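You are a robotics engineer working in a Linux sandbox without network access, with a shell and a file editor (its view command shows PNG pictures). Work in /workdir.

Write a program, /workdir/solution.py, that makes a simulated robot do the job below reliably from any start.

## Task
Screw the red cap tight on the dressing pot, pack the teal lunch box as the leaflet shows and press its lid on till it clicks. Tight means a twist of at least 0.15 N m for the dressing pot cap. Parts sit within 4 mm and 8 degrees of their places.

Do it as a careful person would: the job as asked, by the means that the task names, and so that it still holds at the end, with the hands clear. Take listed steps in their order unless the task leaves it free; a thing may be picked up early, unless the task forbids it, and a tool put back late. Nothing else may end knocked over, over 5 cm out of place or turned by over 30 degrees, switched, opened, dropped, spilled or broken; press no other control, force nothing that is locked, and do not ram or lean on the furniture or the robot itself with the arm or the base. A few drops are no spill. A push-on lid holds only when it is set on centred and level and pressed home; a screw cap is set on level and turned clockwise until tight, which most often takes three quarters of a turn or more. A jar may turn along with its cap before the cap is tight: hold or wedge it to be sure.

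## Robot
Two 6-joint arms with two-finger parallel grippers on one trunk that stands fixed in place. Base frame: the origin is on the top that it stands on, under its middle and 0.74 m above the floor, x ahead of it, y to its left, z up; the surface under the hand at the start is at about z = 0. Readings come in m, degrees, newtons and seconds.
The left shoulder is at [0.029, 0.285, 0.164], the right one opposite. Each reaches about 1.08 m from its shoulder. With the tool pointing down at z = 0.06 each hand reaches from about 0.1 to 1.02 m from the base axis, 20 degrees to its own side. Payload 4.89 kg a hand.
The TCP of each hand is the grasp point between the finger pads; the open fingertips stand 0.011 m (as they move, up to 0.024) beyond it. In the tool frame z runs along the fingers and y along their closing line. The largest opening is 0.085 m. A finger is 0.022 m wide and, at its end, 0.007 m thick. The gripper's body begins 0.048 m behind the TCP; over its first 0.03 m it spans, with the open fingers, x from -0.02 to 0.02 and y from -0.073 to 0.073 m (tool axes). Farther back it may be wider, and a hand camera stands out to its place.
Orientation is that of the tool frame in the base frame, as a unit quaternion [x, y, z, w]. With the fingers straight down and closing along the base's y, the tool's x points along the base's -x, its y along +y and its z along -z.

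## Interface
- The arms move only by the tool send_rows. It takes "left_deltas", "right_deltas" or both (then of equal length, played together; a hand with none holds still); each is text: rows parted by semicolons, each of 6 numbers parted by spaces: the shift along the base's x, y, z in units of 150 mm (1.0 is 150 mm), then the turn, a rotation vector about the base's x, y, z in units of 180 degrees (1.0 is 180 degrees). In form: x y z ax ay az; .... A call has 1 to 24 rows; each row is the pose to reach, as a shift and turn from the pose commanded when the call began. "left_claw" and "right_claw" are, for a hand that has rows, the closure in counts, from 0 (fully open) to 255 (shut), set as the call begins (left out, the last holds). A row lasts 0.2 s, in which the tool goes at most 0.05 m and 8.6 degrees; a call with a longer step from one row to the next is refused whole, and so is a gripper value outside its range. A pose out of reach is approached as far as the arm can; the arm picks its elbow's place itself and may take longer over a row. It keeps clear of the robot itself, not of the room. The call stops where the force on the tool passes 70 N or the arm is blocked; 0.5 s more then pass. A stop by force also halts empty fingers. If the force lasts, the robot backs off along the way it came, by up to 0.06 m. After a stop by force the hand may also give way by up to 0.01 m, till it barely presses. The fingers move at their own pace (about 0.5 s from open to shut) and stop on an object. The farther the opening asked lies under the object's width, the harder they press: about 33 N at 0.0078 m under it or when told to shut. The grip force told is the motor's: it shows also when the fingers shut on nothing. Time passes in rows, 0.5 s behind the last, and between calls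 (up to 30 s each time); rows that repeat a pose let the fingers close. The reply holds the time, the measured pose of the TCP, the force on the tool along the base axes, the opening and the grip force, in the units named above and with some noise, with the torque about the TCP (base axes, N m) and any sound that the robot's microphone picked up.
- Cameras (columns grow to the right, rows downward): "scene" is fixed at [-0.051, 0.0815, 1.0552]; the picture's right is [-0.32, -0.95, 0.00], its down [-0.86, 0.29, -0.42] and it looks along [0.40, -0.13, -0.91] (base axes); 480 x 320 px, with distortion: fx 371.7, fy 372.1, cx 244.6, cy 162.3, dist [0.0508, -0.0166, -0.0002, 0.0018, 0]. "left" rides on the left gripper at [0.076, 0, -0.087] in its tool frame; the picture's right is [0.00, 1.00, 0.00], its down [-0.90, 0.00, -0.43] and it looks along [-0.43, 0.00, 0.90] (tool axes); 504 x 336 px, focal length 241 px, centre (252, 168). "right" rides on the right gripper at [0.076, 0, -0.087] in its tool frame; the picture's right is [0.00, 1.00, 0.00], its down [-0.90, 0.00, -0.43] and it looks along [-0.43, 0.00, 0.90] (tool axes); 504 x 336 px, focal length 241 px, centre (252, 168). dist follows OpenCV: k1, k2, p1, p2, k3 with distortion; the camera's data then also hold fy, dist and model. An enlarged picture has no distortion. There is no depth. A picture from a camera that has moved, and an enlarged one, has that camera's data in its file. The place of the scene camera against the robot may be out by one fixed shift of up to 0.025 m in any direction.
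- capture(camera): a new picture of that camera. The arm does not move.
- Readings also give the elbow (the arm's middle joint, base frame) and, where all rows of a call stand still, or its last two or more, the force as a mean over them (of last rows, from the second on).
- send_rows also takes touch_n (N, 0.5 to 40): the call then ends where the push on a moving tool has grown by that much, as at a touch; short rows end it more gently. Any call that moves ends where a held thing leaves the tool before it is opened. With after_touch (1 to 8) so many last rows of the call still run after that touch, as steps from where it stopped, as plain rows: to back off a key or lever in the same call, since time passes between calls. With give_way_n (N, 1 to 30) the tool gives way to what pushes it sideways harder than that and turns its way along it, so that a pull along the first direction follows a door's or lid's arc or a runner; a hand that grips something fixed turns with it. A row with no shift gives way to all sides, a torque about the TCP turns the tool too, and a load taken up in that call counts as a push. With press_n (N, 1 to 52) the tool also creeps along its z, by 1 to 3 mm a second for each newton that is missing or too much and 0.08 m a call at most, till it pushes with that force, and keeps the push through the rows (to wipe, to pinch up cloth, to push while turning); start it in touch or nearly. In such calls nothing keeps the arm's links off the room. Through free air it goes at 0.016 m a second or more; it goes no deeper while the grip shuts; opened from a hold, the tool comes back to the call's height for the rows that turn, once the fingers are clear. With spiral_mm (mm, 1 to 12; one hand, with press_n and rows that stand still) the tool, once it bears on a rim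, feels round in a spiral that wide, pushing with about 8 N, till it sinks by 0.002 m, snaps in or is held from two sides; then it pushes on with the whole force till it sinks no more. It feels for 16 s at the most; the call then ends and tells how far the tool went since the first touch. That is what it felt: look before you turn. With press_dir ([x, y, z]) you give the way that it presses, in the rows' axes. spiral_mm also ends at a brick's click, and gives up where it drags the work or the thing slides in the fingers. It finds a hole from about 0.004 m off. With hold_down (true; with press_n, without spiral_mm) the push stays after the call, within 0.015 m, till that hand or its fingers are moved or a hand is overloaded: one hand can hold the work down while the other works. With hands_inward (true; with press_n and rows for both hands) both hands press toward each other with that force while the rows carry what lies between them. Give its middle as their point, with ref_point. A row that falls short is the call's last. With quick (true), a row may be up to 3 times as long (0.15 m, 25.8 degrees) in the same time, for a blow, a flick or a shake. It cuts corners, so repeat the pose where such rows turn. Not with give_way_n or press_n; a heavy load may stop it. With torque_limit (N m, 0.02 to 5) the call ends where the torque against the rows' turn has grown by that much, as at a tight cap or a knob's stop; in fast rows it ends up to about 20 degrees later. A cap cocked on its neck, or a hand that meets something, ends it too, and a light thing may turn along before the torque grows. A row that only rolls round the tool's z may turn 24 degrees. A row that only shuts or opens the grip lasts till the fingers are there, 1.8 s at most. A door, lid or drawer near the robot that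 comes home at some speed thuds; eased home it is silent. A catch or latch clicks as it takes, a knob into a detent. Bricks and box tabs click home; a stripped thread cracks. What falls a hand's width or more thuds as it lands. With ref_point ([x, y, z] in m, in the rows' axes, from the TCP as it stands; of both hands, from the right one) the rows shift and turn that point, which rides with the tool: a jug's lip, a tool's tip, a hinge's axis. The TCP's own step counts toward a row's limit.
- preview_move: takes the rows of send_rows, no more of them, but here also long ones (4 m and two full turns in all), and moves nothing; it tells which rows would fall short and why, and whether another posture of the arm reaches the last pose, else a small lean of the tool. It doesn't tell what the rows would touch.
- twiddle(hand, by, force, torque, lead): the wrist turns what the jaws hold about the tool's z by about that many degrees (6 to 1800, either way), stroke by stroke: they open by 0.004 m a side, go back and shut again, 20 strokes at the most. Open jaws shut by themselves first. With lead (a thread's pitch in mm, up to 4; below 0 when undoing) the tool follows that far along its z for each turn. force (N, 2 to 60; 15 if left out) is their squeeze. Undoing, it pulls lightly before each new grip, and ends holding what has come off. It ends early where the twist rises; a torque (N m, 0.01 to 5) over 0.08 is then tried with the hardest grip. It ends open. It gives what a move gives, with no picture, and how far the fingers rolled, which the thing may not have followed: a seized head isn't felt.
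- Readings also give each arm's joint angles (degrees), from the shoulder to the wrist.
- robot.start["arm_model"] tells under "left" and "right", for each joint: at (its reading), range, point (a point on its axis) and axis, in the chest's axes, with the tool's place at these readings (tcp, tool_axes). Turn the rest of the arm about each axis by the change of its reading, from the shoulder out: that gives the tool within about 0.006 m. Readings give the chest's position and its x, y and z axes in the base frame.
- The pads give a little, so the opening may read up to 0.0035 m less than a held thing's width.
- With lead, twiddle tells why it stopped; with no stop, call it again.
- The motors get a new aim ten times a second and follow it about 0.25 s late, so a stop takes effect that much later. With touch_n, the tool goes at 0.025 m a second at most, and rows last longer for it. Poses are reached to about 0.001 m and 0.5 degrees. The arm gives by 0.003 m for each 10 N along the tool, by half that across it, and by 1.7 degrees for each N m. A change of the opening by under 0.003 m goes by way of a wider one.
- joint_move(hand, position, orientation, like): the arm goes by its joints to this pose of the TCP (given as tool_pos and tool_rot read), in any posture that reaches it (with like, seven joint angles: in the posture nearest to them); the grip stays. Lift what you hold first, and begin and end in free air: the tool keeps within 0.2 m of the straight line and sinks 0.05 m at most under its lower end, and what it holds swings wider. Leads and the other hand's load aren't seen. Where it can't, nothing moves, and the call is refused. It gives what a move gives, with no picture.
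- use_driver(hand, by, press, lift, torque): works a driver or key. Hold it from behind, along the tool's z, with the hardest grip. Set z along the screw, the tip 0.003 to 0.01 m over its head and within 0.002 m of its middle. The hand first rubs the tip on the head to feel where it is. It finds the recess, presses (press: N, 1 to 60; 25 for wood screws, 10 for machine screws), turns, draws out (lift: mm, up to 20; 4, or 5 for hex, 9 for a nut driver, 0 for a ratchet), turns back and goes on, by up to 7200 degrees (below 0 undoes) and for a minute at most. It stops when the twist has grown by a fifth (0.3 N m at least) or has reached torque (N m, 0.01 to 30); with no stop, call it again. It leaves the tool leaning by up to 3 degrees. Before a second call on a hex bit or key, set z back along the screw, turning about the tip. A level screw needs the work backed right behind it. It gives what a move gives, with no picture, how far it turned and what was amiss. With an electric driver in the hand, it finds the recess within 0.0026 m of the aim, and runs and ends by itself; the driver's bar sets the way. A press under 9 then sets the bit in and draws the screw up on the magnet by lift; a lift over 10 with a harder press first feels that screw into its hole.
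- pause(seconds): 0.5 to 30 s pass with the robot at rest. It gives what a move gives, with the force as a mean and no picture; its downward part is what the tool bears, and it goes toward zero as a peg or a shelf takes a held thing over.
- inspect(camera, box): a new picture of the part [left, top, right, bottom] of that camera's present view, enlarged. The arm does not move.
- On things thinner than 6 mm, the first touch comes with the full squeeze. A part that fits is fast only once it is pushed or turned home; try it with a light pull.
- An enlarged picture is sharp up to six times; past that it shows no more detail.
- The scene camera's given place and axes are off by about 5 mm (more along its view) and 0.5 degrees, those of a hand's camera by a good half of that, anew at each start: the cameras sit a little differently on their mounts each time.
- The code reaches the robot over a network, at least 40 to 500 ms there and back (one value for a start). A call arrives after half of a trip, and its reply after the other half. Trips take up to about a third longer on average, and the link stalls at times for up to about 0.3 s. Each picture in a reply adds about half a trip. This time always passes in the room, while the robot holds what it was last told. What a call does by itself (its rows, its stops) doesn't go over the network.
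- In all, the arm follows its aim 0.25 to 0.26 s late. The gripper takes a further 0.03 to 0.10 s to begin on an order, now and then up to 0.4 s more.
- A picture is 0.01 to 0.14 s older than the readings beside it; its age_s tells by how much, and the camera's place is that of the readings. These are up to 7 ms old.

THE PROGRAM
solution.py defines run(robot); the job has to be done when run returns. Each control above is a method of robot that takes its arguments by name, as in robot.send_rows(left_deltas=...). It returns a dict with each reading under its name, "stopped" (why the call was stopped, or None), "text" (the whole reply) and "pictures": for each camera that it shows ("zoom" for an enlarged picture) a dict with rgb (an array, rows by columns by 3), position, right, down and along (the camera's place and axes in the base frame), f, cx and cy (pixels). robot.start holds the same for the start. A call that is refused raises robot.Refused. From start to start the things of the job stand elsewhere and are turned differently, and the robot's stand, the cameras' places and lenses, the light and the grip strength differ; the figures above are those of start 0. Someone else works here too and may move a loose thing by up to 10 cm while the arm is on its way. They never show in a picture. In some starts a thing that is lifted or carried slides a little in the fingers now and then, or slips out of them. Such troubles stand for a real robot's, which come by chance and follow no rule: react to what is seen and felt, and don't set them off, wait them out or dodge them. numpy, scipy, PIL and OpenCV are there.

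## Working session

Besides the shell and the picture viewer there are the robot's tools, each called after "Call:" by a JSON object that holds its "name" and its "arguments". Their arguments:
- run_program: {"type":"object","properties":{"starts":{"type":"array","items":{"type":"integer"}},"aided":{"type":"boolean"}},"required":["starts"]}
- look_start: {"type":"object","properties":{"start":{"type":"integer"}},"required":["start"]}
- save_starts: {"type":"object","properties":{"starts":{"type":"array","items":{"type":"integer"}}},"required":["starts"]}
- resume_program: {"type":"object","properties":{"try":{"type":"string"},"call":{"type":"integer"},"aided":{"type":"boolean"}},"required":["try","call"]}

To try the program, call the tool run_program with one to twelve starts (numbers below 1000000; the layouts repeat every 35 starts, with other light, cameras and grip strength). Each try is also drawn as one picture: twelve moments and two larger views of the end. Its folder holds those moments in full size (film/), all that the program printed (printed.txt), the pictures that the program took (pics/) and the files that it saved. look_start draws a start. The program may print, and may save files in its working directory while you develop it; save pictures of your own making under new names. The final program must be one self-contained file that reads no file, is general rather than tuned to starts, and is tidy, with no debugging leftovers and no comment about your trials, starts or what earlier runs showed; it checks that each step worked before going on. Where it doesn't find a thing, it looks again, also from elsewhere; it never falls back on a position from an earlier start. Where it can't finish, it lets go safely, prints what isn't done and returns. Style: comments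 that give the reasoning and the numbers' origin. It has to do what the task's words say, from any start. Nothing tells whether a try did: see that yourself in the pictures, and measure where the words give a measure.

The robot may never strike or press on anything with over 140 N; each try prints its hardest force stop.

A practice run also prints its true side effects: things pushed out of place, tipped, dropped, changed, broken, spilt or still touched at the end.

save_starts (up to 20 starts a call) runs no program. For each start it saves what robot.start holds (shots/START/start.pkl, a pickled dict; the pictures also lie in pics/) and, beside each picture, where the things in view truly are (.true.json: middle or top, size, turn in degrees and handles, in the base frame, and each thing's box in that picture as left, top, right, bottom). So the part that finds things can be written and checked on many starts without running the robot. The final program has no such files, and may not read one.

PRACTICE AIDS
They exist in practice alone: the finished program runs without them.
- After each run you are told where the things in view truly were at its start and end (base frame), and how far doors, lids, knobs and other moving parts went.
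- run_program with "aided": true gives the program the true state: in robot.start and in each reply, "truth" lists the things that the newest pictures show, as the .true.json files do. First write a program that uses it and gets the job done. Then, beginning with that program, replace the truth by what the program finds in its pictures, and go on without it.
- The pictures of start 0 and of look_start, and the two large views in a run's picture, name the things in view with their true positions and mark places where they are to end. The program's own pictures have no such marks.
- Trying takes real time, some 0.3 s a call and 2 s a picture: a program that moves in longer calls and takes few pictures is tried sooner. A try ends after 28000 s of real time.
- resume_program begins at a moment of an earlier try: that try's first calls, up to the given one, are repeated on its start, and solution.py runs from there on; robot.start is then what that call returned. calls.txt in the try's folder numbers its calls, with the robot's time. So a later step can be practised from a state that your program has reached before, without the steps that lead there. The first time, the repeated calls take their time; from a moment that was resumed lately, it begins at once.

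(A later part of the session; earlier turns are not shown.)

Call:
{"name": "run_program", "arguments": {"starts": [23,24,25,26,27,28,29,30,31,32,33,34], "aided": false}}

```text
start 23: the program ran to its end; ended at 636 s after 405 calls; force stops 0; side effects: none; picture: runs/035_start23/film.png
truly, at the start (base frame, m): teal lunch box middle [0.364, -0.065, 0.033], turned 167.0 degrees; ice brick middle [0.217, 0.118, 0.016], turned 148.0 degrees; salad tub middle [0.432, 0.088, 0.028], turned 0.0 degrees; chickpea tub middle [0.147, -0.072, 0.028], turned 133.0 degrees; dressing pot middle [0.203, -0.161, 0.028], turned 13.0 degrees; lunch fork middle [0.314, 0.148, 0.02], turned -92.0 degrees; dressing pot cap middle [0.123, -0.199, 0.007], turned -18.0 degrees; lunch box lid middle [0.417, -0.465, 0.024], turned -1.0 degrees; lunch box leaflet middle [0.606, -0.1, 0.133], turned -90.0 degrees; grey lunch box board middle [0.356, -0.365, 0.004], turned -90.0 degrees; white lunch box board middle [0.338, 0.147, 0.008], turned -92.0 degrees
truly, at the end (base frame, m): teal lunch box middle [0.364, -0.064, 0.033], turned 167.0 degrees; salad tub middle [0.398, -0.057, 0.04], turned 167.0 degrees; chickpea tub middle [0.309, -0.01, 0.032], turned -13.0 degrees; dressing pot middle [0.297, -0.06, 0.032], turned -157.0 degrees; lunch fork middle [0.352, -0.114, 0.05], turned 166.0 degrees; dressing pot cap middle [0.297, -0.06, 0.058], turned 114.0 degrees; lunch box lid middle [0.364, -0.064, 0.074], turned -14.0 degrees; white lunch box board middle [0.338, 0.147, 0.008], turned -92.0 degrees; lunch box leaflet middle [0.606, -0.1, 0.133], turned -90.0 degrees; grey lunch box board middle [0.356, -0.365, 0.004], turned -90.0 degrees
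The lunch box is packed and shut.

start 24: the program ran to its end; ended at 672 s after 391 calls; force stops 0; side effects: none; picture: runs/035_start24/film.png
truly, at the start (base frame, m): teal lunch box middle [0.295, -0.131, 0.033], turned -94.0 degrees; ice brick middle [0.19, 0.243, 0.016], turned -7.0 degrees; salad tub middle [0.407, 0.21, 0.028], turned 56.0 degrees; chickpea tub middle [0.108, -0.045, 0.028], turned -79.0 degrees; dressing pot middle [0.15, -0.141, 0.028], turned 48.0 degrees; lunch fork middle [0.284, 0.154, 0.02], turned -93.0 degrees; dressing pot cap middle [0.183, -0.302, 0.015], turned -43.0 degrees; lunch box lid middle [0.265, -0.542, 0.024], turned 102.0 degrees; lunch box leaflet middle [0.563, -0.111, 0.133], turned -90.0 degrees; grey lunch box board middle [0.279, -0.386, 0.004], turned -90.0 degrees; white lunch box board middle [0.308, 0.153, 0.008], turned -93.0 degrees
truly, at the end (base frame, m): teal lunch box middle [0.297, -0.131, 0.033], turned -94.0 degrees; salad tub middle [0.283, -0.1, 0.04], turned 86.0 degrees; chickpea tub middle [0.254, -0.196, 0.032], turned 87.0 degrees; dressing pot middle [0.304, -0.198, 0.032], turned -48.0 degrees; lunch fork middle [0.348, -0.134, 0.05], turned -94.0 degrees; dressing pot cap middle [0.304, -0.198, 0.058], turned 177.0 degrees; lunch box lid middle [0.297, -0.131, 0.074], turned 86.0 degrees; white lunch box board middle [0.308, 0.153, 0.008], turned -93.0 degrees; lunch box leaflet middle [0.563, -0.111, 0.133], turned -90.0 degrees; grey lunch box board middle [0.279, -0.386, 0.004], turned -90.0 degrees
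The lunch box is packed and shut.

start 25: the program ran to its end; ended at 733 s after 410 calls; force stops 0; side effects: none; picture: runs/035_start25/film.png
truly, at the start (base frame, m): teal lunch box middle [0.252, -0.044, 0.033], turned -161.0 degrees; ice brick middle [0.182, 0.181, 0.016], turned -45.0 degrees; salad tub middle [0.4, 0.277, 0.028], turned 20.0 degrees; dressing pot middle [0.331, -0.242, 0.036], turned 107.0 degrees; lunch fork middle [0.283, 0.199, 0.02], turned -88.0 degrees; dressing pot cap middle [0.206, -0.216, 0.015], turned 95.0 degrees; lunch box lid middle [0.374, -0.418, 0.023], turned 36.0 degrees; lunch box leaflet middle [0.571, -0.056, 0.133], turned -90.0 degrees; grey lunch box board middle [0.306, -0.315, 0.004], turned -90.0 degrees; white lunch box board middle [0.307, 0.199, 0.008], turned -88.0 degrees
truly, at the end (base frame, m): teal lunch box middle [0.254, -0.043, 0.033], turned -161.0 degrees; salad tub middle [0.28, -0.017, 0.04], turned -161.0 degrees; chickpea tub middle [0.177, -0.028, 0.032], turned 20.0 degrees; dressing pot middle [0.194, -0.076, 0.032], turned 81.0 degrees; lunch fork middle [0.271, -0.091, 0.05], turned -160.0 degrees; dressing pot cap middle [0.194, -0.076, 0.058], turned 5.0 degrees; lunch box lid middle [0.254, -0.043, 0.074], turned -160.0 degrees; lunch box leaflet middle [0.571, -0.056, 0.133], turned -90.0 degrees; white lunch box board middle [0.307, 0.199, 0.008], turned -88.0 degrees; grey lunch box board middle [0.306, -0.315, 0.004], turned -90.0 degrees
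The lunch box is packed and shut.

start 26: the program ran to its end; ended at 791 s after 487 calls; force stops 0; side effects: none; picture: runs/035_start26/film.png
truly, at the start (base frame, m): teal lunch box middle [0.347, 0.022, 0.033], turned -74.0 degrees; ice brick middle [0.169, 0.013, 0.008], turned 40.0 degrees; salad tub middle [0.419, 0.314, 0.028], turned -28.0 degrees; chickpea tub middle [0.352, -0.214, 0.036], turned 66.0 degrees; dressing pot middle [0.159, -0.273, 0.028], turned -151.0 degrees; lunch fork middle [0.279, 0.276, 0.02], turned -96.0 degrees; dressing pot cap middle [0.191, -0.101, 0.007], turned 25.0 degrees; lunch box lid middle [0.392, -0.379, 0.024], turned -3.0 degrees; lunch box leaflet middle [0.608, -0.053, 0.133], turned -88.0 degrees; white lunch box board middle [0.303, 0.274, 0.008], turned -96.0 degrees; grey lunch box board middle [0.356, -0.265, 0.004], turned -90.0 degrees
truly, at the end (base frame, m): teal lunch box middle [0.35, 0.023, 0.033], turned -73.0 degrees; salad tub middle [0.328, 0.05, 0.04], turned 107.0 degrees; chickpea tub middle [0.33, -0.053, 0.032], turned -73.0 degrees; dressing pot middle [0.38, -0.038, 0.032], turned 1.0 degrees; lunch fork middle [0.399, 0.039, 0.05], turned -74.0 degrees; dressing pot cap middle [0.38, -0.038, 0.058], turned -52.0 degrees; lunch box lid middle [0.35, 0.023, 0.074], turned -73.0 degrees; white lunch box board middle [0.303, 0.274, 0.008], turned -96.0 degrees; lunch box leaflet middle [0.608, -0.053, 0.133], turned -88.0 degrees; grey lunch box board middle [0.356, -0.265, 0.004], turned -90.0 degrees
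Setback: the fingers shut to 0 mm instead of 55 mm.
Setback: the ice brick slipped out of the fingers.
Setback: the lid slipped out of the fingers.
The lunch box is packed and shut.

start 27: the program ran to its end; ended at 666 s after 406 calls; force stops 0; side effects: none; picture: runs/035_start27/film.png
truly, at the start (base frame, m): teal lunch box middle [0.301, 0.08, 0.033], turned -176.0 degrees; ice brick middle [0.128, 0.154, 0.008], turned 116.0 degrees; salad tub middle [0.438, 0.304, 0.028], turned -86.0 degrees; chickpea tub middle [0.471, 0.14, 0.028], turned -41.0 degrees; dressing pot middle [0.166, -0.127, 0.028], turned 83.0 degrees; lunch fork middle [0.336, 0.356, 0.02], turned -91.0 degrees; dressing pot cap middle [0.243, -0.335, 0.007], turned -14.0 degrees; lunch box lid middle [0.39, -0.136, 0.026], turned -113.0 degrees; lunch box leaflet middle [0.619, 0.117, 0.133], turned -90.0 degrees; grey lunch box board middle [0.356, -0.165, 0.004], turned -90.0 degrees; white lunch box board middle [0.36, 0.356, 0.008], turned -91.0 degrees
truly, at the end (base frame, m): teal lunch box middle [0.302, 0.08, 0.033], turned -176.0 degrees; salad tub middle [0.331, 0.096, 0.04], turned 4.0 degrees; chickpea tub middle [0.233, 0.117, 0.032], turned -177.0 degrees; dressing pot middle [0.237, 0.064, 0.032], turned 22.0 degrees; lunch fork middle [0.306, 0.029, 0.05], turned -176.0 degrees; dressing pot cap middle [0.237, 0.064, 0.058], turned 9.0 degrees; lunch box lid middle [0.302, 0.08, 0.074], turned 3.0 degrees; grey lunch box board middle [0.356, -0.165, 0.004], turned -90.0 degrees; lunch box leaflet middle [0.619, 0.117, 0.133], turned -90.0 degrees; white lunch box board middle [0.36, 0.356, 0.008], turned -91.0 degrees
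Setback: the cap slipped out of the fingers.
The lunch box is packed and shut.

start 28: the program ran to its end; ended at 720 s after 362 calls; force stops 0; side effects: none; picture: runs/035_start28/film.png
truly, at the start (base frame, m): teal lunch box middle [0.303, 0.15, 0.033], turned -31.0 degrees; ice brick middle [0.209, 0.411, 0.014], turned 160.0 degrees; salad tub middle [0.431, 0.38, 0.028], turned -91.0 degrees; lunch fork middle [0.337, 0.382, 0.02], turned -91.0 degrees; dressing pot cap middle [0.254, -0.011, 0.007], turned 4.0 degrees; lunch box lid middle [0.422, -0.111, 0.025], turned 92.0 degrees; lunch box leaflet middle [0.614, 0.096, 0.133], turned -92.0 degrees; grey lunch box board middle [0.356, -0.165, 0.004], turned -90.0 degrees; white lunch box board middle [0.361, 0.382, 0.008], turned -91.0 degrees
truly, at the end (base frame, m): teal lunch box middle [0.306, 0.149, 0.033], turned -31.0 degrees; salad tub middle [0.271, 0.153, 0.04], turned 149.0 degrees; chickpea tub middle [0.342, 0.079, 0.032], turned 149.0 degrees; dressing pot middle [0.369, 0.124, 0.032], turned -80.0 degrees; lunch fork middle [0.331, 0.194, 0.05], turned -32.0 degrees; dressing pot cap middle [0.369, 0.124, 0.058], turned 169.0 degrees; lunch box lid middle [0.306, 0.149, 0.074], turned 149.0 degrees; grey lunch box board middle [0.356, -0.165, 0.004], turned -90.0 degrees; white lunch box board middle [0.361, 0.382, 0.008], turned -91.0 degrees; lunch box leaflet middle [0.614, 0.096, 0.133], turned -92.0 degrees
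The lunch box is packed and shut.

start 29: the program ran to its end; ended at 1145 s after 662 calls; force stops 0; side effects: none; picture: runs/035_start29/film.png
truly, at the start (base frame, m): teal lunch box middle [0.324, 0.032, 0.033], turned 165.0 degrees; ice brick middle [0.138, 0.246, 0.013], turned -176.0 degrees; salad tub middle [0.394, 0.31, 0.028], turned 93.0 degrees; chickpea tub middle [0.105, 0.146, 0.028], turned -32.0 degrees; dressing pot middle [0.098, -0.051, 0.028], turned -18.0 degrees; lunch fork middle [0.278, 0.323, 0.02], turned -86.0 degrees; dressing pot cap middle [0.191, -0.337, 0.014], turned 177.0 degrees; lunch box lid middle [0.393, -0.28, 0.026], turned -12.0 degrees; lunch box leaflet middle [0.556, 0.05, 0.133], turned -90.0 degrees; grey lunch box board middle [0.311, -0.226, 0.004], turned -89.0 degrees
truly, at the end (base frame, m): teal lunch box middle [0.324, 0.032, 0.033], turned 165.0 degrees; ice brick middle [0.139, 0.247, 0.013], turned -176.0 degrees; salad tub middle [0.403, 0.318, 0.028], turned 96.0 degrees; chickpea tub middle [0.105, 0.146, 0.028], turned -32.0 degrees; dressing pot middle [0.099, -0.153, 0.033], turned -175.0 degrees; lunch fork middle [0.279, 0.324, 0.02], turned -86.0 degrees; dressing pot cap middle [0.099, -0.153, 0.007], turned 15.0 degrees; lunch box lid middle [0.393, -0.28, 0.026], turned -12.0 degrees; lunch box leaflet middle [0.556, 0.05, 0.133], turned -90.0 degrees; white lunch box board middle [0.303, 0.326, 0.008], turned -86.0 degrees; grey lunch box board middle [0.311, -0.226, 0.004], turned -89.0 degrees
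Setback: the capped dressing pot slipped out of the fingers.
Setback: the capped dressing pot is nowhere to be seen.
Setback: the capped dressing pot is nowhere to be seen.
Setback: the capped dressing pot is nowhere to be seen.
Setback: the capped dressing pot is nowhere to be seen.
Setback: the capped dressing pot is nowhere to be seen.
Setback: the capped dressing pot is nowhere to be seen.
Setback: the capped dressing pot is nowhere to be seen.
Setback: the capped dressing pot is nowhere to be seen.
Setback: the capped dressing pot is nowhere to be seen.
Setback: the capped dressing pot is nowhere to be seen.
Setback: the capped dressing pot is nowhere to be seen.
Not done: screw the cap tight, pack the ice brick, pack the salad tub, pack the capped dressing pot, pack the chickpea tub, pack the fork, check the packing, press the lid on.

start 30: the program ran to its end; ended at 767 s after 445 calls; force stops 0; side effects: none; picture: runs/035_start30/film.png
truly, at the start (base frame, m): teal lunch box middle [0.332, -0.011, 0.033], turned -91.0 degrees; ice brick middle [0.195, 0.282, 0.014], turned 164.0 degrees; salad tub middle [0.397, 0.223, 0.028], turned 91.0 degrees; chickpea tub middle [0.461, 0.018, 0.028], turned 109.0 degrees; dressing pot middle [0.224, -0.404, 0.032], turned 171.0 degrees; lunch fork middle [0.32, 0.267, 0.02], turned -92.0 degrees; dressing pot cap middle [0.156, -0.013, 0.007], turned 130.0 degrees; lunch box lid middle [0.376, -0.328, 0.026], turned -111.0 degrees; lunch box leaflet middle [0.617, -0.014, 0.133], turned -90.0 degrees; grey lunch box board middle [0.336, -0.283, 0.004], turned -100.0 degrees; white lunch box board middle [0.344, 0.266, 0.008], turned -92.0 degrees
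truly, at the end (base frame, m): teal lunch box middle [0.336, -0.012, 0.033], turned -91.0 degrees; salad tub middle [0.323, 0.02, 0.04], turned -91.0 degrees; chickpea tub middle [0.296, -0.08, 0.032], turned 89.0 degrees; dressing pot middle [0.346, -0.08, 0.032], turned -2.0 degrees; lunch fork middle [0.386, -0.013, 0.05], turned -91.0 degrees; dressing pot cap middle [0.346, -0.08, 0.058], turned 54.0 degrees; lunch box lid middle [0.336, -0.012, 0.074], turned -91.0 degrees; grey lunch box board middle [0.336, -0.283, 0.004], turned -100.0 degrees; lunch box leaflet middle [0.617, -0.014, 0.133], turned -90.0 degrees; white lunch box board middle [0.345, 0.267, 0.008], turned -92.0 degrees
Setback: the fingers shut to 0 mm instead of 12 mm.
The lunch box is packed and shut.

start 31: the program ran to its end; ended at 753 s after 421 calls; force stops 0; side effects: none; picture: runs/035_start31/film.png
truly, at the start (base frame, m): teal lunch box middle [0.235, 0.06, 0.033], turned -20.0 degrees; ice brick middle [0.213, 0.331, 0.014], turned 174.0 degrees; salad tub middle [0.447, 0.356, 0.028], turned -21.0 degrees; chickpea tub middle [0.43, 0.104, 0.028], turned -57.0 degrees; dressing pot middle [0.227, -0.384, 0.036], turned -178.0 degrees; lunch fork middle [0.333, 0.292, 0.02], turned -94.0 degrees; lunch box lid middle [0.389, -0.303, 0.026], turned -88.0 degrees; lunch box leaflet middle [0.608, -0.051, 0.133], turned -87.0 degrees; grey lunch box board middle [0.349, -0.304, 0.004], turned -88.0 degrees; white lunch box board middle [0.357, 0.291, 0.008], turned -94.0 degrees
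truly, at the end (base frame, m): teal lunch box middle [0.236, 0.061, 0.033], turned -20.0 degrees; salad tub middle [0.2, 0.057, 0.04], turned 161.0 degrees; chickpea tub middle [0.286, -0.001, 0.032], turned -20.0 degrees; dressing pot middle [0.302, 0.049, 0.032], turned 25.0 degrees; lunch fork middle [0.254, 0.109, 0.05], turned -20.0 degrees; dressing pot cap middle [0.302, 0.049, 0.058], turned -26.0 degrees; lunch box lid middle [0.236, 0.061, 0.074], turned 160.0 degrees; white lunch box board middle [0.357, 0.291, 0.008], turned -94.0 degrees; lunch box leaflet middle [0.608, -0.051, 0.133], turned -87.0 degrees
Setback: the capped dressing pot slipped out of the fingers.
The lunch box is packed and shut.

start 32: the program ran to its end; ended at 766 s after 403 calls; force stops 0; side effects: none; picture: runs/035_start32/film.png
truly, at the start (base frame, m): teal lunch box middle [0.189, 0.066, 0.033], turned 8.0 degrees; ice brick middle [0.389, 0.218, 0.013], turned -86.0 degrees; salad tub middle [0.504, 0.418, 0.027], turned -36.0 degrees; chickpea tub middle [0.442, 0.07, 0.028], turned -135.0 degrees; dressing pot middle [0.115, -0.163, 0.028], turned -25.0 degrees; lunch fork middle [0.337, 0.35, 0.02], turned -90.0 degrees; dressing pot cap middle [0.234, -0.338, 0.007], turned 47.0 degrees; lunch box lid middle [0.348, -0.123, 0.026], turned -176.0 degrees; lunch box leaflet middle [0.606, 0.1, 0.133], turned -90.0 degrees; white lunch box board middle [0.361, 0.35, 0.008], turned -90.0 degrees; grey lunch box board middle [0.356, -0.165, 0.004], turned -90.0 degrees
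truly, at the end (base frame, m): teal lunch box middle [0.189, 0.068, 0.033], turned 8.0 degrees; salad tub middle [0.161, 0.051, 0.04], turned -172.0 degrees; chickpea tub middle [0.261, 0.038, 0.032], turned -173.0 degrees; dressing pot middle [0.254, 0.089, 0.032], turned -131.0 degrees; lunch fork middle [0.181, 0.119, 0.05], turned 8.0 degrees; dressing pot cap middle [0.254, 0.089, 0.058], turned -62.0 degrees; lunch box lid middle [0.189, 0.068, 0.074], turned -172.0 degrees; white lunch box board middle [0.361, 0.35, 0.008], turned -90.0 degrees; grey lunch box board middle [0.356, -0.165, 0.004], turned -90.0 degrees; lunch box leaflet middle [0.606, 0.1, 0.133], turned -90.0 degrees
Setback: the fingers shut to 0 mm instead of 44 mm.
The lunch box is packed and shut.

start 33: the program ran to its end; ended at 717 s after 405 calls; force stops 0; side effects: none; picture: runs/035_start33/film.png
truly, at the start (base frame, m): teal lunch box middle [0.281, -0.007, 0.033], turned 117.0 degrees; ice brick middle [0.222, 0.29, 0.015], turned 115.0 degrees; salad tub middle [0.419, 0.303, 0.028], turned 86.0 degrees; chickpea tub middle [0.193, -0.214, 0.032], turned 26.0 degrees; dressing pot middle [0.062, -0.251, 0.028], turned -148.0 degrees; lunch fork middle [0.335, 0.252, 0.02], turned -88.0 degrees; dressing pot cap middle [0.394, -0.417, 0.007], turned -111.0 degrees; lunch box lid middle [0.396, -0.265, 0.026], turned -90.0 degrees; lunch box leaflet middle [0.619, 0.026, 0.133], turned -90.0 degrees; grey lunch box board middle [0.356, -0.265, 0.004], turned -90.0 degrees; white lunch box board middle [0.359, 0.253, 0.008], turned -88.0 degrees
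truly, at the end (base frame, m): teal lunch box middle [0.282, -0.008, 0.033], turned 117.0 degrees; salad tub middle [0.31, -0.03, 0.04], turned 117.0 degrees; chickpea tub middle [0.289, 0.068, 0.032], turned 117.0 degrees; dressing pot middle [0.241, 0.046, 0.032], turned -47.0 degrees; lunch fork middle [0.236, -0.032, 0.05], turned 117.0 degrees; dressing pot cap middle [0.241, 0.046, 0.058], turned -179.0 degrees; lunch box lid middle [0.282, -0.008, 0.074], turned -63.0 degrees; grey lunch box board middle [0.356, -0.265, 0.004], turned -90.0 degrees; lunch box leaflet middle [0.619, 0.026, 0.133], turned -90.0 degrees; white lunch box board middle [0.36, 0.253, 0.008], turned -88.0 degrees
The lunch box is packed and shut.

start 34: the program ran to its end; ended at 741 s after 482 calls; force stops 0; side effects: none; picture: runs/035_start34/film.png
truly, at the start (base frame, m): teal lunch box middle [0.322, -0.101, 0.033], turned -89.0 degrees; ice brick middle [0.127, -0.081, 0.008], turned -149.0 degrees; salad tub middle [0.307, 0.22, 0.028], turned 88.0 degrees; chickpea tub middle [0.446, -0.191, 0.028], turned -130.0 degrees; dressing pot middle [0.169, -0.249, 0.028], turned -128.0 degrees; lunch fork middle [0.233, 0.148, 0.02], turned -70.0 degrees; dressing pot cap middle [0.218, -0.42, 0.015], turned 174.0 degrees; lunch box lid middle [0.383, -0.403, 0.026], turned -100.0 degrees; lunch box leaflet middle [0.617, -0.088, 0.133], turned -90.0 degrees; grey lunch box board middle [0.344, -0.396, 0.004], turned -100.0 degrees
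truly, at the end (base frame, m): teal lunch box middle [0.325, -0.1, 0.033], turned -89.0 degrees; salad tub middle [0.31, -0.07, 0.04], turned -89.0 degrees; chickpea tub middle [0.286, -0.167, 0.032], turned -88.0 degrees; dressing pot middle [0.338, -0.166, 0.032], turned -89.0 degrees; lunch fork middle [0.376, -0.099, 0.05], turned -89.0 degrees; dressing pot cap middle [0.338, -0.166, 0.058], turned -160.0 degrees; lunch box lid middle [0.325, -0.1, 0.074], turned -89.0 degrees; white lunch box board middle [0.256, 0.156, 0.008], turned -70.0 degrees; lunch box leaflet middle [0.617, -0.088, 0.133], turned -90.0 degrees; grey lunch box board middle [0.344, -0.396, 0.004], turned -100.0 degrees
Setback: the dressing pot has moved.
Setback: the ice brick slipped out of the fingers.
Setback: the ice brick does not sit in its place.
The lunch box is packed and shut.
```

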